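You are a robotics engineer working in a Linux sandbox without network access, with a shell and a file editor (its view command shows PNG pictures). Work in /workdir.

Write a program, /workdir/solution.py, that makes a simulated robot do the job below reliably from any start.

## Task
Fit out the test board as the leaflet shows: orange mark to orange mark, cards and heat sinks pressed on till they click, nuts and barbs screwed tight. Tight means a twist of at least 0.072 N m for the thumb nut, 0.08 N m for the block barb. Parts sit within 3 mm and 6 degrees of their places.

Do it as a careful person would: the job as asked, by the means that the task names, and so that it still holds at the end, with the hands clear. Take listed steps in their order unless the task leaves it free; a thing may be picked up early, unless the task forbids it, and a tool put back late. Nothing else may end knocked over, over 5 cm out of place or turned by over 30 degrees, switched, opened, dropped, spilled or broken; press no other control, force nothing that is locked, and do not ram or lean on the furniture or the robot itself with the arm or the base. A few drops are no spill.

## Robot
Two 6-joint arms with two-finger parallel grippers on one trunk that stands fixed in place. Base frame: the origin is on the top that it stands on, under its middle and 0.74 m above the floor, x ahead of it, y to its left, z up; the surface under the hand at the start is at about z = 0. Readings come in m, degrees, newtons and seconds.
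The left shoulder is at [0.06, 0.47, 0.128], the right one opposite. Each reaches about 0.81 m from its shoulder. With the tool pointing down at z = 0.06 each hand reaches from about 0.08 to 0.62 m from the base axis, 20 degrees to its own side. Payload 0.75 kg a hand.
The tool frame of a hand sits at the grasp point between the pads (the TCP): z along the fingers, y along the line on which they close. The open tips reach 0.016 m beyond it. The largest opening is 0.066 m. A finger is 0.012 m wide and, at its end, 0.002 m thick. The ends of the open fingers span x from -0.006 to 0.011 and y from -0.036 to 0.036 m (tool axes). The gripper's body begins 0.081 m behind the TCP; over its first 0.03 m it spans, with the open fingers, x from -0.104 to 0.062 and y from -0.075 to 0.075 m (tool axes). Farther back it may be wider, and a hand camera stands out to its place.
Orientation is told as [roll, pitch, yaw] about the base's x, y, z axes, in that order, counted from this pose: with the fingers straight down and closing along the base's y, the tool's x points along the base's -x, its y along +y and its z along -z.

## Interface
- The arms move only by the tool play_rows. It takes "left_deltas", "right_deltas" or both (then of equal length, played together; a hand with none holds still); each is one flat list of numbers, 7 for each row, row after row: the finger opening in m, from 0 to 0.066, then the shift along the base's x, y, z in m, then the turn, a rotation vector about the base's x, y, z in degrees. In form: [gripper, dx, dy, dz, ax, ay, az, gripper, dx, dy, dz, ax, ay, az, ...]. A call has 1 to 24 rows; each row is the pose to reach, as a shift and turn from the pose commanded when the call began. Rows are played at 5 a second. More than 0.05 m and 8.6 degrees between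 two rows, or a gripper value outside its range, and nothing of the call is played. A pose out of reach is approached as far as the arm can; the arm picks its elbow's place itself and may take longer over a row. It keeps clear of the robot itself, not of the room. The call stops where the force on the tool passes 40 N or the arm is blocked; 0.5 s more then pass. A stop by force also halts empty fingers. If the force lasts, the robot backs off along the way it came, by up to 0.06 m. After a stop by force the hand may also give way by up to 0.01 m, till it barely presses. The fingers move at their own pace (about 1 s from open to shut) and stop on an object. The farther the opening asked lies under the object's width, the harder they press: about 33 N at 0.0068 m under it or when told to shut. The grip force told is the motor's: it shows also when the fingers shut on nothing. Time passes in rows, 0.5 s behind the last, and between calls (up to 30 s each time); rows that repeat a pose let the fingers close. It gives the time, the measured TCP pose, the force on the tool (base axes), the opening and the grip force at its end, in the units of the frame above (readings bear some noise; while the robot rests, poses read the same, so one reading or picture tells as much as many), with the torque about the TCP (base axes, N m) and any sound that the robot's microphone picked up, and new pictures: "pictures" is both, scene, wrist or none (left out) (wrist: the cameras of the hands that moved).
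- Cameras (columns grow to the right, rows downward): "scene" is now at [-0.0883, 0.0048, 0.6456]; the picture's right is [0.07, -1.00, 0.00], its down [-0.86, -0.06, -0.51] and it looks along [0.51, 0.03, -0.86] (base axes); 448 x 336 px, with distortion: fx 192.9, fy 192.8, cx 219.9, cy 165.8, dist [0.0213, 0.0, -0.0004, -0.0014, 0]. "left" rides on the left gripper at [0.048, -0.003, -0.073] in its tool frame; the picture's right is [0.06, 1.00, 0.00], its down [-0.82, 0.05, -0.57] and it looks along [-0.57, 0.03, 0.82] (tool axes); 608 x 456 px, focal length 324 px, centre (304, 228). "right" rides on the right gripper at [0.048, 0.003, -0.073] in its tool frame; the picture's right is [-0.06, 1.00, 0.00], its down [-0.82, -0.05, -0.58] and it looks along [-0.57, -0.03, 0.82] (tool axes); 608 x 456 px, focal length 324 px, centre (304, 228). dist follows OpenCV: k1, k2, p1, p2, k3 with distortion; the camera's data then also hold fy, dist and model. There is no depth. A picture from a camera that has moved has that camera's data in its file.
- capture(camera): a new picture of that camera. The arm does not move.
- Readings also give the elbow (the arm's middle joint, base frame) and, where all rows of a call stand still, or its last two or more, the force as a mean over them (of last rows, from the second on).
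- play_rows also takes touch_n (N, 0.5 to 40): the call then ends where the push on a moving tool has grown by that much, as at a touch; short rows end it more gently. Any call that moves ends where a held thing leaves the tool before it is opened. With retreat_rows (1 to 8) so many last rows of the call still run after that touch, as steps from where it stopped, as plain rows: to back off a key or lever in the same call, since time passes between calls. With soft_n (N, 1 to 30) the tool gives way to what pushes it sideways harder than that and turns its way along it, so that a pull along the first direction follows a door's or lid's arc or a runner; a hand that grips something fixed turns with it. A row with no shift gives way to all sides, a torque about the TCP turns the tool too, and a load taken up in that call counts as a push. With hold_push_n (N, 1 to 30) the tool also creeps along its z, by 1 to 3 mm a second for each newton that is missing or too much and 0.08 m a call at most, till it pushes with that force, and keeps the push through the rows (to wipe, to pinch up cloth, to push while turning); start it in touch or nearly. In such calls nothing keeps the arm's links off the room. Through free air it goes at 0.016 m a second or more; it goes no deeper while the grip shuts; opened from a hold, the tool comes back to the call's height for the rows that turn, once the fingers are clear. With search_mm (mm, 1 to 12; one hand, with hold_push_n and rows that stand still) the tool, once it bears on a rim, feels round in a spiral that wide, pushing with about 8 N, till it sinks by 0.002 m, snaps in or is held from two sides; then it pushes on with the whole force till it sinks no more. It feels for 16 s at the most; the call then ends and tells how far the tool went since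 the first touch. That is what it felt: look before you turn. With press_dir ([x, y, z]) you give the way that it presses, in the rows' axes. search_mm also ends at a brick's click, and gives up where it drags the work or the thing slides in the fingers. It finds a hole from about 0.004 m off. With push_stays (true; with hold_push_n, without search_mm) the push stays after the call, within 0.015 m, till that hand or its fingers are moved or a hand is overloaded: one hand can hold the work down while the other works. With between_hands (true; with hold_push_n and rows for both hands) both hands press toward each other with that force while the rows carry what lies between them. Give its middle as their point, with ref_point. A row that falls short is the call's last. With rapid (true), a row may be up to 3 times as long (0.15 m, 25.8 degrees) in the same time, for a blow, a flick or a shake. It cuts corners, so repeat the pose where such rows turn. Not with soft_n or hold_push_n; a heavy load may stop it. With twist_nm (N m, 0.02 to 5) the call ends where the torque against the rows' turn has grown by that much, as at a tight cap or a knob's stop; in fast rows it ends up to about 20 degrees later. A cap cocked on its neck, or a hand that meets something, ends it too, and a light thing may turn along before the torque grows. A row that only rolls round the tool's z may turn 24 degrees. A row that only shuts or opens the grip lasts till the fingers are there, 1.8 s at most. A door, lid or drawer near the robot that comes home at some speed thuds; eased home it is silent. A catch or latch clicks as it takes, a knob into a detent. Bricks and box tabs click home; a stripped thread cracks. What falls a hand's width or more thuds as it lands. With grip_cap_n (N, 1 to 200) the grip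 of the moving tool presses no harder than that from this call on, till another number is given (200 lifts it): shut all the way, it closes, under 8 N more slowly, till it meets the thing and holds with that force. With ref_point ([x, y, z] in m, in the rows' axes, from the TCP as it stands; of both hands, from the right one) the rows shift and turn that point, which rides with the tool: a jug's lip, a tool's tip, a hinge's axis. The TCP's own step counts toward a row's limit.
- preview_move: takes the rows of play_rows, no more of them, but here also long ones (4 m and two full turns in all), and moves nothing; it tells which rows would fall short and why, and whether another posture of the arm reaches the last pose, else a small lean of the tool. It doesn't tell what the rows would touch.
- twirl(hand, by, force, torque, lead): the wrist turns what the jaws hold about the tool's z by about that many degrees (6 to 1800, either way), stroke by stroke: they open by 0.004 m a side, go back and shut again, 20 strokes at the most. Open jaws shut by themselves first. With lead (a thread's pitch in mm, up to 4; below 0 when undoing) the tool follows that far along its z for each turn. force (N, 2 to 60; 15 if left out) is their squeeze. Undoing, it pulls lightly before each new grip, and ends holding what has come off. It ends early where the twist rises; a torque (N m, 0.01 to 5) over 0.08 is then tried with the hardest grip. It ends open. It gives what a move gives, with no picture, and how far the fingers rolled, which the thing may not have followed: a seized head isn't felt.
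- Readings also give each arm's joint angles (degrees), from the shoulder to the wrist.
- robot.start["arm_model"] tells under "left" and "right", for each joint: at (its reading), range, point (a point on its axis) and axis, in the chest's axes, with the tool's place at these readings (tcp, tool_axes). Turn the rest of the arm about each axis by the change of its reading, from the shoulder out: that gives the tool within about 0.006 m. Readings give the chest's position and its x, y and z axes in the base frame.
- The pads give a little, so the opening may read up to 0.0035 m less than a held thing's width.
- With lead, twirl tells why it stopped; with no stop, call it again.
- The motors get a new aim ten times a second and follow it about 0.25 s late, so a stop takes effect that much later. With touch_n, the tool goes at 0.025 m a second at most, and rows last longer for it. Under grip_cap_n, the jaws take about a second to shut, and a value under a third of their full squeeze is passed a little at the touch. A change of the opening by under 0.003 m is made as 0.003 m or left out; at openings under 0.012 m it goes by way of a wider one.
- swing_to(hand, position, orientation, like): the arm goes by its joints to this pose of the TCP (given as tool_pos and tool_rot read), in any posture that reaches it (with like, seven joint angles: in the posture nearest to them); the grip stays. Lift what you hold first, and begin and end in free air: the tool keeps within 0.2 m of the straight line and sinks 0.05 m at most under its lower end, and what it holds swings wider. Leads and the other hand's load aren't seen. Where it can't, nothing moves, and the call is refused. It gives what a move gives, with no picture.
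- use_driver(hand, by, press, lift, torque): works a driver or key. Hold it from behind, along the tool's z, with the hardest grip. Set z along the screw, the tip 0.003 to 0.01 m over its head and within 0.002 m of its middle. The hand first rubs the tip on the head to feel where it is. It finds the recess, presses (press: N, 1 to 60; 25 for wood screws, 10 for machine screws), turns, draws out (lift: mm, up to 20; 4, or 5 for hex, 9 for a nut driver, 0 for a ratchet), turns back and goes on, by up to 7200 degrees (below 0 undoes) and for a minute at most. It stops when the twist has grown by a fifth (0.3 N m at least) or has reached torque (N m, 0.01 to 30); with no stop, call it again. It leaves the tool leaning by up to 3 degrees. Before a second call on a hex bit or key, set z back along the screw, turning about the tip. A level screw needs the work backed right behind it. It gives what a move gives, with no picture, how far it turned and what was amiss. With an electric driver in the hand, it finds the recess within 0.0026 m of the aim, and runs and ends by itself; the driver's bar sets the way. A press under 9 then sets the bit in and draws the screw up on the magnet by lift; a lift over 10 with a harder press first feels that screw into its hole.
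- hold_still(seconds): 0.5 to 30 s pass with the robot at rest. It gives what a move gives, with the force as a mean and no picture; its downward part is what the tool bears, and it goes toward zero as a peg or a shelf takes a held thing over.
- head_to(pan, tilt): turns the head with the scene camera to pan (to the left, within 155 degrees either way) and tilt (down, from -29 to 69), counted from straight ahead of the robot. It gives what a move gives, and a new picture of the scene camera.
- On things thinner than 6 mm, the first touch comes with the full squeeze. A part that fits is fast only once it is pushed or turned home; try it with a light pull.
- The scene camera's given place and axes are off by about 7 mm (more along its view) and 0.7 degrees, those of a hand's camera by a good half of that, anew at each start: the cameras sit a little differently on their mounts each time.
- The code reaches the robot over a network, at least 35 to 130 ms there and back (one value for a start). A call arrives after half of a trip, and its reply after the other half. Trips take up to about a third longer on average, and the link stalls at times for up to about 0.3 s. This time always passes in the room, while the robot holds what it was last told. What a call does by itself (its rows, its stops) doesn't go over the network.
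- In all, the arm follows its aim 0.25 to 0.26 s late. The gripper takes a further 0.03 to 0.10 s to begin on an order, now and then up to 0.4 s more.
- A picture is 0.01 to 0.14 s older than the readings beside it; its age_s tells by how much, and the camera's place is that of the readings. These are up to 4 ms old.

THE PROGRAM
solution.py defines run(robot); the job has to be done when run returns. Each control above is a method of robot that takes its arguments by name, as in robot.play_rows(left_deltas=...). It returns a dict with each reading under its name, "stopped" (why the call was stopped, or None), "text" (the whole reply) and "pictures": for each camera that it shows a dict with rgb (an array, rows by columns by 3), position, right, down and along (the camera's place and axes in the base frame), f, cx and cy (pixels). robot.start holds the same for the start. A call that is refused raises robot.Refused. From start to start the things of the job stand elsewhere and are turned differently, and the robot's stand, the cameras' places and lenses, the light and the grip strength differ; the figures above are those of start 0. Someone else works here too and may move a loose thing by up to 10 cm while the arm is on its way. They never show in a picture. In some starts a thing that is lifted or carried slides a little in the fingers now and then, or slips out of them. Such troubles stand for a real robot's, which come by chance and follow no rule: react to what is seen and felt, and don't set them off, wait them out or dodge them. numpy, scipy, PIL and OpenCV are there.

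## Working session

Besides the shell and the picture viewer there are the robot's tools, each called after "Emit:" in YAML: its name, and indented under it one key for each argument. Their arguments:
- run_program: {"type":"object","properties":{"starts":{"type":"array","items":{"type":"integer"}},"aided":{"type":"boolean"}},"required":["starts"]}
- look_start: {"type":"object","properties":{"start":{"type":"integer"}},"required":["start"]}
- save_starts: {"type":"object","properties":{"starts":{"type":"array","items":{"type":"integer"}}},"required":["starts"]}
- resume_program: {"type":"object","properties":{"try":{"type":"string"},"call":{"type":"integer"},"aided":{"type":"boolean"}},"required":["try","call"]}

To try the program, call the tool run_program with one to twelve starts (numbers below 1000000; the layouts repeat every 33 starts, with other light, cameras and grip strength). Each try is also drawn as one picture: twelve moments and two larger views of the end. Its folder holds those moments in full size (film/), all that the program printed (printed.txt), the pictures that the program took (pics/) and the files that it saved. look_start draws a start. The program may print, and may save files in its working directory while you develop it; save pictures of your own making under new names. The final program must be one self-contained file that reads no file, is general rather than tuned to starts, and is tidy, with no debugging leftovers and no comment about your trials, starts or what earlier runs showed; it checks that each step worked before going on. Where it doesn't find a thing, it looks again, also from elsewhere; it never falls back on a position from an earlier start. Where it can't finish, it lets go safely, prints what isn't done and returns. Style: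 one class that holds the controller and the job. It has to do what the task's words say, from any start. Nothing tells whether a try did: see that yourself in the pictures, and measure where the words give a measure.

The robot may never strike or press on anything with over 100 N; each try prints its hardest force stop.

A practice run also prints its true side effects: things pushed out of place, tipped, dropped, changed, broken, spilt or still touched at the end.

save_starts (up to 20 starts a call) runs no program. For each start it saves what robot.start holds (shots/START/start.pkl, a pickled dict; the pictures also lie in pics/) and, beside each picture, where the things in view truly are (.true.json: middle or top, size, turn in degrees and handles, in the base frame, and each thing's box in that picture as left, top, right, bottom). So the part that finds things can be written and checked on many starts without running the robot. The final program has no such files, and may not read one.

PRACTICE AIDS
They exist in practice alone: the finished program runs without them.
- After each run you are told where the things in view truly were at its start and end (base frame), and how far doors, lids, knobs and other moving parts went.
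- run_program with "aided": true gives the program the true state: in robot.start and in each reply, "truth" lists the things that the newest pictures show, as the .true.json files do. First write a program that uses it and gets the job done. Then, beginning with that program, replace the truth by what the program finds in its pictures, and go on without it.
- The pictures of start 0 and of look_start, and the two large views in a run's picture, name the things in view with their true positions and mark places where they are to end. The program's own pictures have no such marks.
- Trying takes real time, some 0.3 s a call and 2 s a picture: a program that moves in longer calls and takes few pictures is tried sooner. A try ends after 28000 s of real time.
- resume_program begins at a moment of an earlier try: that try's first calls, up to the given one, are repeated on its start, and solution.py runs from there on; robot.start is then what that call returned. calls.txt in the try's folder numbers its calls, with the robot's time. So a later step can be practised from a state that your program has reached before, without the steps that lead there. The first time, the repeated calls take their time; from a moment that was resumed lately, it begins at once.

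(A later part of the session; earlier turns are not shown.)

```bash
cd /workdir && cat src/60_robot.py
```

```text
# ------------------------------------------------------------------------------------ the job

STAND_OFF, LIFT, STROKE = 35.0, 40.0, 150 * DEG
PLAY = (5.0, 11.0)  # By how much the fingers open beyond a part's width: where it is tight, and elsewhere.
STOP_COST = 3.0


class Setback(Exception):
    """A step did not work out; the text says how."""


class Job:
    """The controller of both arms and the job that they do."""

    def __init__(self, robot):
        self.robot = robot
        self.random = np.random.default_rng(0)
        self.arms = [Record(name=name, shoulder=frame(place), errors=np.zeros(23), doubt=np.diag(ARM_SPREAD ** 2),
                            sightings=[], bias=np.zeros(6), opening=66.0, load=None, stray=np.zeros(6))
                     for name, place in SHOULDERS.items()]
        self.base, self.parts, self.leaflet = np.eye(4), [], None
        self.fixed, self.maps, self.blanks = None, {}, []
        self.missed_at, self.clicked, self.halt = np.zeros(3), False, None
        self.read(robot.start)

    # -------------------------------------------------------------------------- readings and rows

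    def call(self, control, **arguments):
        try:
            reply = getattr(self.robot, control)(**arguments)
        except self.robot.Refused as refusal:
            raise Setback(f'{control} was refused ({refusal})') from None
        self.read(reply)
        self.clicked |= 'snap' in reply['text'] or 'click' in reply['text']
        return reply

    def read(self, reply):
        for arm in self.arms:
            if f'{arm.name}_tool_pos' in reply:
                axes = Rotation.from_euler('xyz', reply[f'{arm.name}_tool_rot'], degrees=True).as_matrix()
                place = 1000 * np.array(reply[f'{arm.name}_tool_pos']) - SHOULDERS[arm.name]
                arm.q = inverse(frame(place, axes) @ DOWN)
                arm.width = 1000 * reply[f'{arm.name}_grip_width']
                arm.squeeze = reply[f'{arm.name}_gripper_force']
                arm.force = np.array(reply[f'{arm.name}_force'])
                arm.torque = np.array(reply[f'{arm.name}_ft_torque'])
                arm.angles = list(reply[f'{arm.name}_joint angles'])

    def tool(self, arm):
        """Where the tool is, by the arm's model and by what the last picture from near here made of it."""
        return nudged(true_tool(arm, arm.q), arm.stray)

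    def play(self, arm, rows, opening=None, touches=False, **options):
        """Plays rows of joint readings to reach. Tells whether the call ran to its end.

        A joint that is to move is led by the dead band of its friction. One that is to stay is aimed at the middle
        of that band, where its motor's jitter does not stir it.
        touches: the tool may be held up short of the last row, and then goes on bearing on what it has met."""
        arm.opening = arm.opening if opening is None else float(np.clip(opening, 0, 66))
        start, anchor, idle, aims = arm.q, arm.q, np.full(6, 2), []
        lead = arm.aim - start - dead_band(start)[0] - arm.bias
        for q in rows:
            middle, half = dead_band(q)
            moving = np.abs(q - anchor) > 0.02 * DEG
            idle = np.where(moving, 0, idle + 1)
            lead = np.where(moving, np.sign(q - anchor) * half, lead * (touches | (idle < 2)))
            anchor = np.where(moving, q, anchor)
            aims.append(q + middle + arm.bias + lead)
        steps = gap(forward(np.array(aims)), forward(arm.aim))
        deltas = np.c_[np.full(len(aims), arm.opening / 1000), steps[:, :3] / 1000, steps[:, 3:] / DEG]
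        reply = self.call('play_rows', **{f'{arm.name}_deltas': deltas.ravel().tolist()}, pictures='none', **options)
        arm.aim, self.halt = aims[-1], reply['stopped']
        if self.halt or 'out of reach' in reply['text']:
            self.anchor(arm)
            return False
        if not touches:
            arm.bias += 0.2 * (anchor != start) * np.clip(rows[-1] - arm.q, -0.5 * DEG, 0.5 * DEG)
        return True

    def anchor(self, arm):
        """Commands the arm's present pose outright, so that the rows' origin is known exactly."""
        arm.aim, arm.adrift = arm.q + dead_band(arm.q)[0], True
        tool = frame(SHOULDERS[arm.name]) @ forward(arm.aim) @ DOWN
        self.call('swing_to', hand=arm.name, position=(tool[:3, 3] / 1000).tolist(), like=arm.angles,
                  orientation=Rotation.from_matrix(tool[:3, :3]).as_euler('xyz', degrees=True).tolist())
        arm.adrift = False

    def follow(self, arm, way, speed=60.0, opening=None, rest=0, **options):
        """Moves along a way of joint readings at up to speed mm a row, easing off at its end."""
        way = np.vstack([arm.q, way])
        tools = forward(way)
        steps = gap(tools[1:], tools[:-1])
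        cost = np.maximum(length(steps[:, :3]) / speed, length(steps[:, 3:]) / (min(speed / 3.5, 19) * DEG))
        clock = np.r_[0, np.cumsum(cost + 1e-9)]
        times = np.linspace(0, clock[-1], int(np.ceil(clock[-1] + 0.3)) + 1)[1:]
        if clock[-1] * speed > 40:
            times = np.r_[times[:-1] * (1 - 0.2 / len(times)), clock[-1] - 0.2 * times[0], clock[-1]]
        rows = np.stack([np.interp(np.r_[times, [clock[-1]] * rest], clock, joint) for joint in way.T], -1)
        if speed > 20:
            options['rapid'] = True
        return all(self.play(arm, part, opening, **options) for part in np.array_split(rows, -(-len(rows) // 24)))

    def straight_way(self, arm, start, goal):
        step = gap(goal, start)
        count = int(max(length(step[:3]) / 6, length(step[3:]) / (4 * DEG))) + 2
        return joints_for(arm, nudged(start, np.linspace(0, 1, count)[1:, None] * step - arm.stray))

    def arc_way(self, start, goal):
        a, b = to_cylinder(start), to_cylinder(goal)
        count = int(np.max(np.abs(b - a) / (1.5 * DEG, 12, 12, 4 * DEG, 4 * DEG, 6 * DEG))) + 2
        return from_cylinder(np.linspace(a, b, count)[1:])

    def slide(self, arm, *goals, speed=20.0, **options):
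        """Takes the tool straight to each of the goals in turn."""
        way = [self.straight_way(arm, start, goal) for start, goal in zip((self.tool(arm), *goals), goals)]
        if not self.follow(arm, np.vstack(way), speed, **options) and self.halt:
            raise Setback(self.halt)

    def settle(self, arm, goal, point, leeway, tries=12):
        """Brings a point that rides on the tool (a frame in its axes) to where it is with the tool at the goal.

        leeway: how far it may stay off, along and about the three axes. Each try stirs as few joints as it can."""
        for _ in range(tries):
            place = self.tool(arm) @ point
            miss = gap(goal @ point, place) / leeway
            if length(miss) < 1:
                return True
            base = shoulder_frame(arm)
            slopes = np.kron(np.eye(2), base[:3, :3]) @ jacobian(
                arm.q + joint_errors(arm, arm.q), (invert(base) @ place)[:3, 3]) / leeway[:, None]
            choices = slopes * grid(*[(0, 1)] * 6)[1:, None]
            steps = np.linalg.pinv(choices) @ miss
            left = ((miss - steps @ slopes.T) ** 2).sum(1) + 0.4 * ((choices * JITTER) ** 2).sum((1, 2))
            self.play(arm, [arm.q + np.clip(steps[np.argmin(left)], -2 * DEG, 2 * DEG)] * 3)
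        return False

    def set_fingers(self, arm, opening, **options):
        return self.play(arm, [arm.q], opening, True, **options)

    def relax(self, arm):
        """Takes the push off the tool."""
        self.play(arm, [arm.q] * 2)

    # -------------------------------------------------------------------------- room to move

    def furnish(self, floor=0, slack=0):
        """Maps what stands fixed. floor: the height of what may lie unseen; slack: the doubt in the arms' places."""
        self.fixed, self.maps = np.zeros(MAP_SHAPE, np.int16), {}
        for model, T in self.furniture():
            heap(self.fixed, model, T)
        self.fixed = cv2.dilate(np.maximum(self.fixed, 10 * floor), np.ones((2 * slack + 1,) * 2, np.uint8)) + 10 * slack

    def furniture(self):
        return [(BOARD, UPRIGHT), (STORES, UPRIGHT), (ROOM, UPRIGHT), (MAST, self.base),
                *[(ARM_FOOT, arm.shoulder) for arm in self.arms],
                (LEAFLET_ROOM, UPRIGHT) if self.leaflet is None else (LEAFLET, self.leaflet)]

    def resting(self, ignored=None):
        return [(part.kind.model, part.pose) for part in self.parts
                if part is not ignored and all(part is not arm.load for arm in self.arms)]

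    def heights(self, ignored=None):
        """The height maps, one for each margin, of all that stands fixed and of the parts at rest."""
        bodies = self.resting(ignored)
        key = b''.join(T.tobytes() for _, T in bodies)
        if key not in self.maps:
            heights = self.fixed.copy()
            for model, T in bodies:
                heap(heights, model, T)
            self.maps = dict([*self.maps.items()][-1:] + [(key, with_margins(heights))])
        return self.maps[key]

    def other(self, arm):
        return self.arms[arm is self.arms[0]]

    def free_arms(self):
        return [arm for arm in self.arms if arm.load is None]

    def bodies(self, arm, q=None, opening=None):
        upper, fore, tool = true_links(arm, arm.q if q is None else q)
        return hand_bodies(tool, arm.width if opening is None else opening) + [(FORE, fore), (UPPER, upper)]

    def is_free(self, arm, q, level=0, opening=None, ignored=None, alone=False):
        """Whether the arm is in range and clear at each row of q, by the margin of that level at least.

        From level 1 on, what the hand holds counts too. alone: as if the other arm were not there."""
        free = within_range(arm, q)
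        points, least = hand_points(arm.width if opening is None else opening)
        if arm.load is not None and arm.load is not ignored:
            held = carry(arm.grip, arm.load.kind.outline)
            points, least = np.vstack([points, held]), np.r_[least, np.full(len(held), -1)]
        maps, count, other = self.heights(ignored), len(points), self.other(arm)
        neighbours = self.bodies(other)
        if other.load is not None and other.load is not ignored:
            neighbours.append((other.load.kind.model, self.tool(other) @ other.grip))
        for rows in np.array_split(np.flatnonzero(free), free.sum() // 600 + 1) if free.any() else ():
            upper, fore, tool = np.float32(true_links(arm, q[rows]))
            wanted = np.broadcast_to(level, len(q))[rows, None]
            places = np.hstack([carry(T, np.float32(own))
                                for T, own in ((tool, points), (fore, FORE_POINTS), (upper, UPPER_POINTS))])
            levels = np.hstack([np.maximum(wanted, least), np.tile(np.clip(wanted, 2, 3), places.shape[1] - count)])
            hit = 10 * places[..., 2] < maps.take(levels * maps[0].size + cell_of(places))
            hit[:, :count] &= (wanted > 0) | (least >= 0)
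            hit[:, :count] |= ((places[:, :count, :2] - np.float32(arm.shoulder[:2, 3])) ** 2).sum(-1) < 80 ** 2
            clear = ~hit.any(1)
            if not alone:
                clear[clear] = ~touching(places[clear], np.take(MARGINS, np.maximum(levels[clear], 2)), neighbours).any(1)
            free[rows] = clear
        return free

    def route(self, arm, goal, tries=120):
        """A clear way of joint readings to the goal, or None. The margins grow with the distance from its ends."""
        ends = np.array([to_cylinder(arm.q), to_cylinder(goal)])
        tools = true_tool(arm, np.array([arm.q, goal]))
        for k in range(tries):
            size = min(k / 40, 1) * self.random.uniform(0.3, 1)
            bends = ends + size * (self.random.normal(size=(2, 6)) * (0.25, 70, 50, 0.2, 0.2, 0.5) + (0, -30, 170, 0, 0, 0))
            bends[:, 3:5] += size * self.random.random() * ((0, np.pi) - ends[:, 3:5])
            bends[:, 1] = np.minimum(bends[:, 1], np.sqrt(np.maximum(600 ** 2 - bends[:, 2] ** 2, 0)))
            stops = [arm.q, *(from_cylinder(bends) if k else []), goal]
            way = np.vstack([self.arc_way(a, b) for a, b in zip(stops, stops[1:])])
            marks = carry(true_tool(arm, way), HAND_MARKS)[:, None] - carry(tools, HAND_MARKS)
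            away = length(marks).mean(-1)
            level = np.minimum(np.digitize(away.min(1), (12, 28, 55, 100)), 4 - 3 * k // tries)
            excused = (away[:, 0] < 8) | ((away[:, 0] < 40) & ~within_range(arm, way) & within_range(arm, way, -3 * DEG))
            if (self.is_free(arm, way, level) | excused).all():
                return way
        return None

    def travel(self, arm, goal, **options):
        """Goes to the joint readings by a clear way; the other arm makes room if it has to."""
        other = self.other(arm)
        if arm.adrift:
            self.anchor(arm)
        if other.load is None and length(true_tool(arm, goal)[:2, 3] - self.tool(other)[:2, 3]) < 380:
            self.park(other)
        way, arm.stray = self.route(arm, goal), np.zeros(6)
        if way is None and other.load is None and self.park(other):
            way = self.route(arm, goal)
        if way is None:
            raise Setback(f'no clear way for the {arm.name} arm')
        if not self.follow(arm, way, 50 if arm.load is None else 36, **options) and self.halt:
            raise Setback(self.halt)

    def parking(self, arm, outward):
        side = 1 if arm.name == 'left' else -1
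        return from_cylinder(np.array([side * outward * DEG, 230, 300, 0, np.pi, 0]))

    def park(self, arm):
        """Takes the arm out of the other's way. Tells whether it moved."""
        places = np.array([self.parking(arm, outward) for outward in (25, 15, 5, -5)])
        if np.abs(places - arm.q).max(1).min() < 5 * DEG and self.is_free(arm, arm.q[None], 3)[0]:
            return False
        for goal in places[self.is_free(arm, places, 3)]:
            way = self.route(arm, goal)
            if way is not None:
                return self.follow(arm, way, 50)
        return False

    # -------------------------------------------------------------------------- pictures and calibration

    def shoot(self, camera):
        picture = self.call('capture', camera=camera)['pictures'][camera]
        pose = facing(picture['along'], picture['down'], 1000 * np.array(picture['position']))
        return Record(rgb=np.ascontiguousarray(picture['rgb'], np.uint8), pose=pose, f=picture['f'],
                      centre=np.array([picture['cx'], picture['cy']]) - 0.5)

    def look(self, arm):
        """A picture of the hand's camera. Where it shows the board, the arm's model learns from it."""
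        view = self.shoot(arm.name)
        view.arm, view.width, view.cover = arm, arm.width, self.bodies(self.other(arm))
        view.q = inverse(frame(-np.array(SHOULDERS[arm.name])) @ view.pose @ invert(MOUNTS[arm.name]))
        view.pose, slope = camera_model(arm, view.q)
        spread = np.sqrt(np.diag(slope @ arm.doubt @ slope.T))
        slack = float(np.clip(np.ceil(3 * (length(spread[:2]) + 250 * length(spread[3:]))), 7, 60))
        pixels, depth = project(view, np.c_[PADS, np.full(len(PADS), BOARD_TOP)])
        seen = ((pixels > 0) & (pixels < view.rgb.shape[1::-1])).all(1) & (depth > 0) & (depth < 380)
        view.fix, guess = None, view.pose
        for _ in range(0 if seen.sum() < 25 else 1 if slack < 12 else 7):
            view.fix = view.fix or locate_by_pads(view, slack)
            view.pose = nudged(guess, slope @ np.linalg.cholesky(arm.doubt) @ self.random.normal(size=23))
        if view.fix:
            arm.sightings.append((view.q, view.fix[0], np.linalg.inv(view.fix[1] + doubt_of(0.15, 0.03))))
            refit_arm(arm)
        self.place_view(view)
        arm.stray = gap(view.tool, true_tool(arm, view.q))
        return view

    def place_view(self, view):
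        """Sets where a picture was taken, by the arm's model and by the pads that it shows."""
        view.pose = camera_model(view.arm, view.q)[0]
        if view.fix:
            own, model = np.linalg.inv(view.fix[1]), np.linalg.inv(doubt_of(0.3, 0.06))
            view.pose = nudged(view.pose, np.linalg.solve(own + model, own @ gap(view.fix[0], view.pose)))
        view.tool = view.pose @ invert(mount_frame(view.arm))
        view.blockers = hand_bodies(view.tool, view.width)[:2] + self.bodies(view.arm, view.q)[3:] + view.cover
        return view

    def set_base(self, base):
        for arm in self.arms:
            shoulder = base @ frame(SHOULDERS[arm.name])
            if arm.sightings:
                arm.errors[10:13] -= gap(shoulder, arm.shoulder)[:3]
            arm.shoulder = shoulder
        self.base = base

    def find_board(self):
        """Sets the world frame roughly, by the green board in the scene camera's picture."""
        for arm in self.arms:
            self.anchor(arm)
            self.follow(arm, self.arc_way(arm.q, self.parking(arm, 0)), 50)
        for pan in (0, 20, -20):
            self.call('head_to', pan=pan, tilt=58)
            view = self.shoot('scene')
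            top = from_above(view, view.rgb, (50, -350), (110, 190), 4, BOARD_TOP)
            green = cv2.morphologyEx(is_green(top).astype(np.uint8), cv2.MORPH_OPEN, np.ones((2, 2)))
            green = cv2.morphologyEx(green, cv2.MORPH_CLOSE, np.ones((7, 7)))
            share = cv2.blur(green.astype(np.float32), (61, 57), borderType=cv2.BORDER_CONSTANT)
            if share.max() > 0.35:
                middle = np.argwhere(share > 0.97 * share.max()).mean(0) * 4 + (50, -350)
                return self.set_base(frame((32 - middle[0], -middle[1], 0)))
        raise Setback('the board is not in sight')

    def camera_at(self, arm, spots, slant, distances, count, row=110):
        """Joint readings of random views that show the spots above the fingers, from up to that slant."""
        draw = self.random.uniform
        sight = unit(np.c_[draw(-slant, slant, (count, 2)), -np.ones(count)])
        eyes = facing(sight, about(Z, draw(-np.pi, np.pi, count))[:, :3, 1], spots - draw(*distances, (count, 1)) * sight)
        mount = mount_frame(arm)
        return joints_for(arm, eyes @ invert(facing(mount[:3, :3] @ (0, row - 228, 324), Y, mount[:3, 3])))

    def visit(self, arm, q):
        """The picture from there, or None if no way leads there."""
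        try:
            self.travel(arm, q, rest=2)
        except Setback:
            return None
        if arm.width < 64:
            self.set_fingers(arm, 66)
        return self.look(arm)

    def calibrate(self, arm):
        """Looks at the board from the places that tell most about the arm's errors. Gives the pictures."""
        spots = np.c_[self.random.uniform((-30, -80), (80, 80), (2500, 2)), np.full(2500, BOARD_TOP)]
        q = self.camera_at(arm, spots, 0.9, (215, 310), 2500, 120)
        q = q[within_range(arm, q, 4 * DEG) & self.is_free(arm, q, 2)][:150]
        slopes = np.array([camera_model(arm, row)[1] for row in q]) / np.r_[[0.3] * 3, [0.06 * DEG] * 3][:, None]
        views = []
        while len(arm.sightings) < 8:
            if len(views) > 20 or not len(q):
                raise Setback(f'the {arm.name} camera cannot make out the board')
            gain = np.linalg.slogdet(np.eye(6) + slopes @ arm.doubt @ slopes.transpose(0, 2, 1))[1]
            best = np.argmax(gain - 0.5 * np.abs(q - arm.q).max(1))
            views.append(self.visit(arm, q[best]))
            q, slopes = np.delete(q, best, 0), np.delete(slopes, best, 0)
        self.set_base(frame(arm.errors[10:13] * (1, 1, 0)) @ self.base)
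        self.park(arm)
        self.find_fingers(arm)
        return [view for view in views if view]

    def find_fingers(self, arm):
        """Learns where the camera sits on the hand, from the fingers' outlines at three openings."""
        mount, sights = mount_frame(arm), []
        for opening in (20, 42, 66):
            self.follow(arm, [arm.q], opening=opening, rest=3)
            view = self.shoot(arm.name)
            view.pose = mount
            sights += [(build(placed(frame(side * arm.width / 2 * Y), FINGER_LINES[side].pieces)), view, ())
                       for side in (-1, 1)]
        fits = [fit_edges(sights, frame(dz * Z), doubt_of((0.6, 0.6, 3), (0.2, 0.2, 1)), UPRIGHT, (6, 3, 2))
                for dz in (-4, 0, 4)]
        tool, doubt, share = max(fits, key=lambda fit: fit[2])
        lever = np.eye(6)
        lever[:3, 3:] = np.cross(np.eye(3), mount[:3, 3]).T
        if share > 0.25:
            weight = np.linalg.inv(lever @ (doubt + doubt_of(0.25, 0.25)) @ lever.T)
            arm.sightings.append((None, invert(tool) @ mount, weight))
            refit_arm(arm)
        return tool, share

    def shown(self, view, spots, heights):
        """Which spots on the table a picture shows from near enough and past all that stands in the way."""
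        rays = view.pose[:3, 3] - spots
        seen = (length(rays) < 430) & (rays[:, 2] > 0.62 * length(rays)) & (project(view, spots)[1] > 0)
        pixels = np.clip(project(view, spots)[0], 0, np.array(view.open.shape[::-1]) - 1).astype(int)
        seen &= view.open[pixels[:, 1], pixels[:, 0]]
        line = spots[seen] + rays[seen] * np.array([0.03, 0.06, 0.12, 0.2, 0.35, 0.6])[:, None, None]
        seen[seen] = (line[..., 2] > height_at(heights, line)).all(0)
        return seen

    def survey(self, views, region, times):
        """Adds pictures till all of the region has been seen that many times, as far as the arms get to see it."""
        heights, spots = self.ground(), grid(*[np.arange(low, high, 22) for low, high in region.T])
        spots = np.c_[spots, height_at(heights, spots) + 6]
        spots = spots[spots[:, 2] < 36]

        def tally(view):
            view.open = ~outline_mask(view, view.blockers, 10)
            view.open[:10] = view.open[380:] = view.open[:, :10] = view.open[:, -10:] = False
            return self.shown(view, spots, heights)

        counts = sum(map(tally, views), np.zeros(len(spots)))
        for arm in sorted(self.free_arms(), key=lambda arm: not views or views[-1].arm is not arm):
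            q = self.camera_at(arm, self.random.choice(spots, 2500), 0.45, (270, 330), 2500, 100)
            q = q[within_range(arm, q, 2 * DEG) & self.is_free(arm, q, 3, 66, alone=True)][:300]
            mount = mount_frame(arm)
            blank = Record(rgb=np.zeros((456, 608)), f=324.0, centre=np.array([304, 228]), pose=mount,
                           blockers=hand_bodies(UPRIGHT, 66)[:2])
            tally(blank)
            sights = np.array([self.shown(Record(**{**vars(blank), 'pose': pose}), spots, heights)
                               for pose in true_tool(arm, q) @ mount]).reshape(len(q), len(spots))
            own = length(spots - arm.shoulder[:3, 3]) < length(spots - self.other(arm).shoulder[:3, 3]) + 60
            while len(q):
                gains = sights @ (np.maximum(times - counts, 0) ** 2 * own) / times
                best = np.argmax(gains * (1 - 0.08 * np.abs(q - arm.q).max(1)))
                if gains[best] < 0.006 * len(spots) + 1:
                    break
                view, sights[best] = self.visit(arm, q[best]), False
                if view:
                    views.append(view)
                    counts += tally(view)
```

```bash
cd /workdir && cat src/70_find.py src/75_plan.py
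```

```text
    # -------------------------------------------------------------------------- finding the parts

    def find_leaflet(self, views):
        def score(poses, fine):
            return likeness(LEAFLET, poses, views, fine)[0]

        seeds = grid(np.arange(300, 345, 5), np.arange(-80, 105, 5), np.radians([-4, -2, 0, 2, 4]))
        poses = frame(seeds * (1, 1, 0)) @ about(Z, seeds[:, 2])
        poses, values = climb(score, poses[np.argsort(-score(poses, 0))[:8]], (3, 3, 0, 0, 0, DEG), self.random)
        if values[0] > 0.3:
            self.leaflet = poses[0]

    def ground(self, ignored=None):
        """The height map of what a part can lie on."""
        heights = np.zeros(MAP_SHAPE, np.int16)
        for model, T in self.furniture() + self.resting(ignored):
            heap(heights, model, T)
        return heights

    def candidates(self, kind, views, poses, count, known=(), sharp=False):
        """The best fits to the pictures that grow out of the poses and the known ones, best first."""
        def score(poses, fine):
            edges, tints = likeness(kind.model, poses, views, fine or sharp)
            return edges + 0.5 * tints + 0.25 * at_home(kind, poses)

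        poses = poses[poses[:, 2, 3] < 70]
        poses = np.vstack([distinct(kind, poses, score(poses, 0), count), np.reshape(known, (-1, 4, 4))])
        if not len(poses):
            return []
        sway = min(8 / kind.radius, 0.25)
        poses = climb(score, poses, (2.5, 2.5, 1.5, sway / 2, sway / 2, sway), self.random, 4)[0]
        poses = np.vstack([poses[:count], poses[0] @ kind.twins])
        poses, values = climb(score, poses, (1.5, 1.5, 1.5, sway / 2, sway / 2, sway / 2), self.random, 5)
        return [Record(kind=kind, pose=pose, score=value, seat=None, failures=0) for pose, value in zip(poses, values)]

    def missing(self, kind):
        return max(len(kind.seats) - sum(part.kind is kind for part in self.parts), 0)

    def loose_parts(self):
        return [part for part in self.parts if part.seat is None]

    def unexplained(self, views, bare_board=True, ignored=None):
        """Copies of the views with all that is known masked. bare_board: nothing loose is expected on the board."""
        fixtures, others = self.furniture()[:2], self.furniture()[2:]
        bodies = self.resting(ignored) + [(PCB, UPRIGHT)] * bare_board
        return [masked(masked(view, others, rim=8), bodies, fixtures) for view in views]

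    def is_new(self, part, blanks):
        """Whether a candidate is neither a known part nor one of the blanks, which have proved to be none."""
        taken = [T[:3, 3] for _, T in self.resting()] + [place for kind, place in blanks if kind is part.kind]
        return not (touching(carry(part.pose, part.kind.outline), -1.5, self.resting()).any()
                    or (length(np.reshape(taken, (-1, 3)) - part.pose[:3, 3]) < 11).any())

    def identify(self, views, region, bare_board):
        """Adds the missing parts that the pictures show in the region. Gives the candidates that need a closer look."""
        ground, views, doubtful = self.ground(), self.unexplained(views, bare_board), []
        for kind in filter(self.missing, LARGE_KINDS):
            poses = dropped(kind, poses_on_edges(kind, views, region), ground, True)
            for part in self.candidates(kind, views, poses, 8 + len(kind.homes), kind.homes):
                if part.score > 0.4 and self.missing(kind) and self.is_new(part, self.blanks):
                    if part.score < 0.68:
                        doubtful.append(part)
                        break
                    self.parts.append(part)
                    views = [masked(view, [(kind.model, part.pose)]) for view in views]
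        if doubtful or not any(map(self.missing, SMALL_KINDS)):
            return doubtful
        views, found = [masked(view, [(RACK, UPRIGHT)] * bare_board) for view in views], []
        for place, strength in list(zip(*knots_in(views, region)))[:10 + 2 * sum(map(self.missing, SMALL_KINDS))]:
            near = [view for view in views if unhidden(view, np.r_[place, 10][None], ())[0]]
            rivals = [part for kind in SMALL_KINDS for part in self.candidates(
                kind, near, dropped(kind, poses_around(kind, place, 0.75 * kind.radius), ground), 3)[:1]]
            if len(rivals) > 1:
                second, best = sorted(rivals, key=lambda part: part.score)[-2:]
                sure = best.score > max(0.68, second.score + 0.06) and strength > 0.68
                found.append((best.score + strength + 0.3 * bool(self.missing(best.kind)), sure, best))
        for _, sure, part in sorted(found, key=lambda entry: -entry[0]):
            if self.is_new(part, self.blanks):
                (self.parts if sure and self.missing(part.kind) else doubtful).append(part)
        return doubtful[:2 * sum(map(self.missing, SMALL_KINDS))]

    def look_closely(self, part, arms, near=None):
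        """Two pictures of a part from near by and from different sides, by the first of the arms that gets them."""
        spot, views, heights = part.pose[:3, 3], [], self.heights(part)[0]
        for arm in arms:
            q = self.camera_at(arm, spot, 0.6, np.array([125, 175]) + part.kind.radius, 900, 150)
            q = q[within_range(arm, q, 2 * DEG) & self.is_free(arm, q, 3, 66, alone=True)]
            rays = (true_tool(arm, q) @ mount_frame(arm))[:, :3, 3] - spot
            line = spot + rays * np.linspace(0.08, 0.9, 30)[:, None, None]
            costs = (np.abs(q - (arm.q if near is None else near)).max(1) + 2 * (1 - unit(rays)[:, 2]) + length(rays) / 100
                     + 0.5 * np.minimum((line[..., 2] < height_at(heights, line)).sum(0), 6))
            for _ in range(min(len(q), 5)):
                best = np.argmin(costs)
                views += filter(None, [self.visit(arm, q[best])])
                if len(views) > 1:
                    return views
                costs += 8 * np.maximum(0.6 - length(unit(rays) - unit(rays[best])), 0)
        return views

    def nearest_arms(self, place):
        return sorted(self.free_arms(), key=lambda arm: length(arm.shoulder[:2, 3] - place[:2]))

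    def sights_of(self, part, views):
        """The part in each picture, with all that may hide it."""
        bodies = [(model, T) for model, T in self.resting(part)
                  if length(T[:3, 3] - part.pose[:3, 3]) < 60 + part.kind.radius + length(model.corners).max()]
        return [(part.kind.model, view, view.blockers + bodies + self.furniture()[:2]) for view in views]

    def best_fit(self, part, kind, views):
        """The exact pose at which a part of that kind, near the part's noted place, best suits close pictures."""
        place, rest, ground = part.pose[:2, 3], self.unexplained(views, False, part), self.ground(part)
        sights = [(kind.model, *sight[1:]) for sight in self.sights_of(part, views)]

        def fitted(start, doubt, bonus, reaches=(6, 3, 2, 2)):
            pose, _, share = fit_edges(sights, start, doubt, reaches=reaches)
            edges, tints = likeness(kind.model, pose[None], rest, 1)
            return Record(kind=kind, seen=pose, share=share, doubt=doubt, bonus=bonus, edges=edges[0], tints=tints[0],
                          value=share + 0.5 * edges[0] + 0.25 * (tints[0] + at_home(kind, pose[None])[0]) + bonus)

        poses = poses_on_edges(kind, rest, place + [[-24], [24]], 6000) if kind.folds else poses_around(kind, place, 18)
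        homes = kind.homes[length(kind.homes[:, :2, 3] - place) < 15]
        found = self.candidates(kind, rest, dropped(kind, poses, ground, kind.folds > 0), 8, [part.pose, *homes], not kind.folds)
        fits = []
        for option in [option for option in found if option.score > found[0].score - 0.15]:
            free, straight = levelled(kind, option.pose)
            fits.append(fitted(dropped(kind, straight[None], ground)[0], doubt_of((2, 2, 0.5), (0.5, 0.5, 5)), 0.04))
            if np.ptp(height_at(ground, carry(free, grid(*np.linspace(-1.1, 1.1, 25) * kind.half[:, None])))) > 2:
                fits.append(fitted(free, doubt_of(2, 200 / kind.radius), 0))
        best = max(fits, key=lambda fit: fit.value, default=None)
        if best is None:
            return Record(value=0, share=0)
        across = best.seen[:3, np.argsort(np.abs(best.seen[2, :3]))[:2]].T
        fits += [fitted(frame(step * way) @ best.seen, best.doubt, best.bonus, (2, 2, 2))
                 for way in across for step in (-4, -2.7, -1.5, 1.5, 2.7, 4) if kind.folds]
        best = max(fits, key=lambda fit: fit.value)
        if kind is SPRING and best.seen[2, 2] < 0:
            best.seen = best.seen @ UPSIDE_DOWN
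        best.pose = dropped(kind, best.seen[None], ground)[0]
        if abs(best.pose[2, 3] - best.seen[2, 3]) > 2 or not best.bonus:
            best.pose = best.seen
        return best

    def locate(self, part, views):
        """Notes a part's exact pose, and for a small one its kind, from close pictures. Tells whether it is there."""
        fits = [self.best_fit(part, kind, views) for kind in rivals_of(part.kind)]
        best = max(fits, key=lambda fit: fit.value)
        part.fits = fits
        if best.share < 0.25 or best.value < 0.7:
            return False
        part.kind, part.pose, part.seen, part.share = best.kind, best.pose, best.seen, best.share
        return True

    def examine(self, part, arms, near=None):
        """Takes new pictures of a part and locates it in them. Tells whether it is still there."""
        return self.locate(part, self.look_closely(part, arms, near))

    def take_stock(self, views, region, bare_board):
        """Looks over the region, and closer where in doubt, till no part is missing or no candidate is left."""
        for attempt in range(6):
            self.furnish(75 if self.missing(LARGE_KINDS[0]) else 32)
            if attempt == 0:
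                self.survey(views, region, 2)
            doubtful = self.identify(views, region, bare_board)
            self.furnish(75 if self.missing(LARGE_KINDS[0]) else 32)
            for part in doubtful:
                place, rivals = part.pose[:3, 3], rivals_of(part.kind)
                if any(map(self.missing, rivals)) and self.is_new(part, self.blanks):
                    real = self.examine(part, self.nearest_arms(place)) and self.is_new(part, [])
                    self.note('doubtful', part, real)
                    self.parts += [part] * real
                    self.blanks += [(kind, place) for kind in rivals if not real]
            if not (doubtful and any(map(self.missing, KINDS))):
                break
        self.furnish()

    def search(self, kind):
        """Looks for a missing part: around the place where one was last missed, then all over the table."""
        around = np.clip(self.missed_at[:2] + [[-135], [135]], *TABLE)
        for attempt, (region, bare_board) in enumerate(((around, False), (TABLE, True), (TABLE, False))):
            self.blanks *= attempt < 2
            for arm in self.arms:
                self.park(arm)
            self.take_stock([], region, bare_board)
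            if not self.missing(kind):
                return
        raise Setback(f'a {kind.name} is not to be found')

    # -------------------------------------------------------------------------- choosing grasps

    def reach_costs(self, arm, tools, widths, part, rise):
        """What it costs to have the hand at each of the tool frames around the part; infinite where it can't.

        The hand must also get to stand back from there, and to rise by that much."""
        shape, tools = tools.shape[:-2], tools.reshape(-1, 4, 4)
        widths, q = np.broadcast_to(widths, shape).ravel(), joints_for(arm, tools)
        rows = np.flatnonzero(within_range(arm, q, 2 * DEG) & (carry(tools, PALM.corners)[..., 2].min(1) > 5))
        for away in (backed(tools, STAND_OFF), raised(tools, rise)):
            rows = rows[within_range(arm, joints_for(arm, away[rows]), 1.5 * DEG)] if len(rows) else rows
        costs = np.full(len(q), np.inf)
        for width in np.unique(widths[rows]):
            own = rows[widths[rows] == width]
            for play, cost in ((PLAY[0], 0.6), (PLAY[1], 0.0)):
                own = own[self.is_free(arm, q[own], 0, min(width + play, 66), part, alone=True)]
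                costs[own] = cost
        slack = np.abs(q[:, None] - JOINT_RANGE[arm.name]).min(1) / np.radians([15, 15, 25, 20, 15, 40])
        return (costs + 0.4 * (np.maximum(1 - slack, 0) ** 2).sum(1)).reshape(shape)

    def grasp_costs(self, part, poses, rise):
        """The costs of all grasps at each of the part's poses (arms x poses x grasps)."""
        kind = part.kind
        return kind.cost + np.array([self.reach_costs(arm, poses[:, None] @ kind.grasps, kind.width, part, rise)
                                     for arm in self.arms])

    def free_seats(self, kind):
        taken = [part.seat for part in self.parts if part.kind is kind]
        return [seat for seat in range(len(kind.seats)) if seat not in taken]

    def table_places(self, part, count):
        """Poses in which the part can be put down on the bare table, half of them within reach of both arms."""
        kind, heights = part.kind, self.heights(part)[0]
        room = cv2.distanceTransform(np.uint8(heights <= heights.min()), cv2.DIST_L2, 3)
        spots = np.c_[self.random.uniform(*TABLE, (20000, 2)), np.zeros(20000)]
        spots = spots[room.take(cell_of(spots)) > kind.radius + 12]
        shared = np.max([length(spots - arm.shoulder[:3, 3]) for arm in self.arms], 0)
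        spots = np.vstack([spots[np.argsort(shared)[:6 * count:12]], spots[length(spots) < 420][:count // 2]])
        rests = kind.rests[self.random.choice(len(kind.rests), len(spots)) * (self.random.random(len(spots)) < 0.4)]
        poses = frame(spots) @ about(Z, self.random.uniform(0, 2 * np.pi, len(spots))) @ rests
        return raised(poses, -carry(poses, kind.model.corners)[..., 2:].min(1))

    def meeting_places(self, count):
        """Poses in the air between the arms at which one can hand a part to the other."""
        spots = carry(self.base, self.random.uniform((190, -70, 170), (400, 70, 330), (count, 3)))
        return frame(spots, Rotation.from_quat(self.random.normal(size=(count, 4))).as_matrix())

    def hands_agree(self, kind, first, width):
        """Which of a kind's grasps leave room for another hand that holds the part with the first."""
        bodies = hand_bodies(first, width + PLAY[1])
        points = np.array([hand_points(width + PLAY[1])[0] for width in kind.width])
        places = points @ np.swapaxes(kind.grasps[:, :3, :3], 1, 2) + kind.grasps[:, None, :3, 3]
        return ~touching(places, 6 + 6 * (points[..., 2] < -40), bodies).any(1)

    def plan(self, part, thorough, aside=False):
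        """What it costs to get the part fitted from each grasp of each arm, and from each stop on the way.

        thorough: with stops at all. aside: the part is to be put down on the table in any case."""
        kind = part.kind
        seats = (kind.seats[self.free_seats(kind), None] @ spins_of(kind)[:kind.folds or 1]).reshape(-1, 4, 4)
        final = np.where(kind.fits, self.grasp_costs(part, seats, kind.entry + 25).min(1), np.inf)
        plan = Record(held=final, aside=aside, table=np.zeros((0, 4, 4)), air=np.zeros((0, 4, 4)))
        if not (thorough or aside):
            return plan
        plan.table = self.table_places(part, 160)
        on_table = self.grasp_costs(part, plan.table, LIFT)
        if kind.radius > 50:
            plan.air = self.meeting_places(900)
            in_air = self.grasp_costs(part, plan.air, 0)
            clash = np.where([self.hands_agree(kind, *grasp) for grasp in zip(kind.grasps, kind.width)], 0, np.inf)
        for _ in range(3):
            plan.from_table = STOP_COST + (on_table + plan.held[:, None]).min((0, 2))
            held = (on_table + plan.from_table[:, None]).min(1)
            if len(plan.air):
                plan.from_air = STOP_COST + in_air + plan.held[:, None]
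                onward = np.array([(plan.from_air[::-1] + row).min(2) for row in clash]).transpose(1, 2, 0)
                held = np.minimum(held, (in_air + onward).min(1))
            plan.held = np.minimum(final, held)
        if aside:
            plan.from_table, plan.air = np.minimum(plan.from_table, 20), plan.air[:0]
            plan.held = (on_table + plan.from_table[:, None]).min(1)
        return plan

    def choose_grasp(self, part, plan):
        """The cost, the arm and the number of the best grasp of a resting part."""
        costs = self.grasp_costs(part, part.pose[None], LIFT)[:, 0] + plan.held
        costs += self.random.uniform(0, 0.02 + 0.5 * part.failures, costs.shape)
        side, grasp = np.unravel_index(np.argmin(costs), costs.shape)
        return costs[side, grasp], self.arms[side], grasp

    def best_grasp(self, part, aside):
        for thorough in (False, True):
            plan = self.plan(part, thorough, aside)
            cost, arm, grasp = self.choose_grasp(part, plan)
            if cost < STOP_COST or aside:
                break
        return cost, arm, grasp, plan
```

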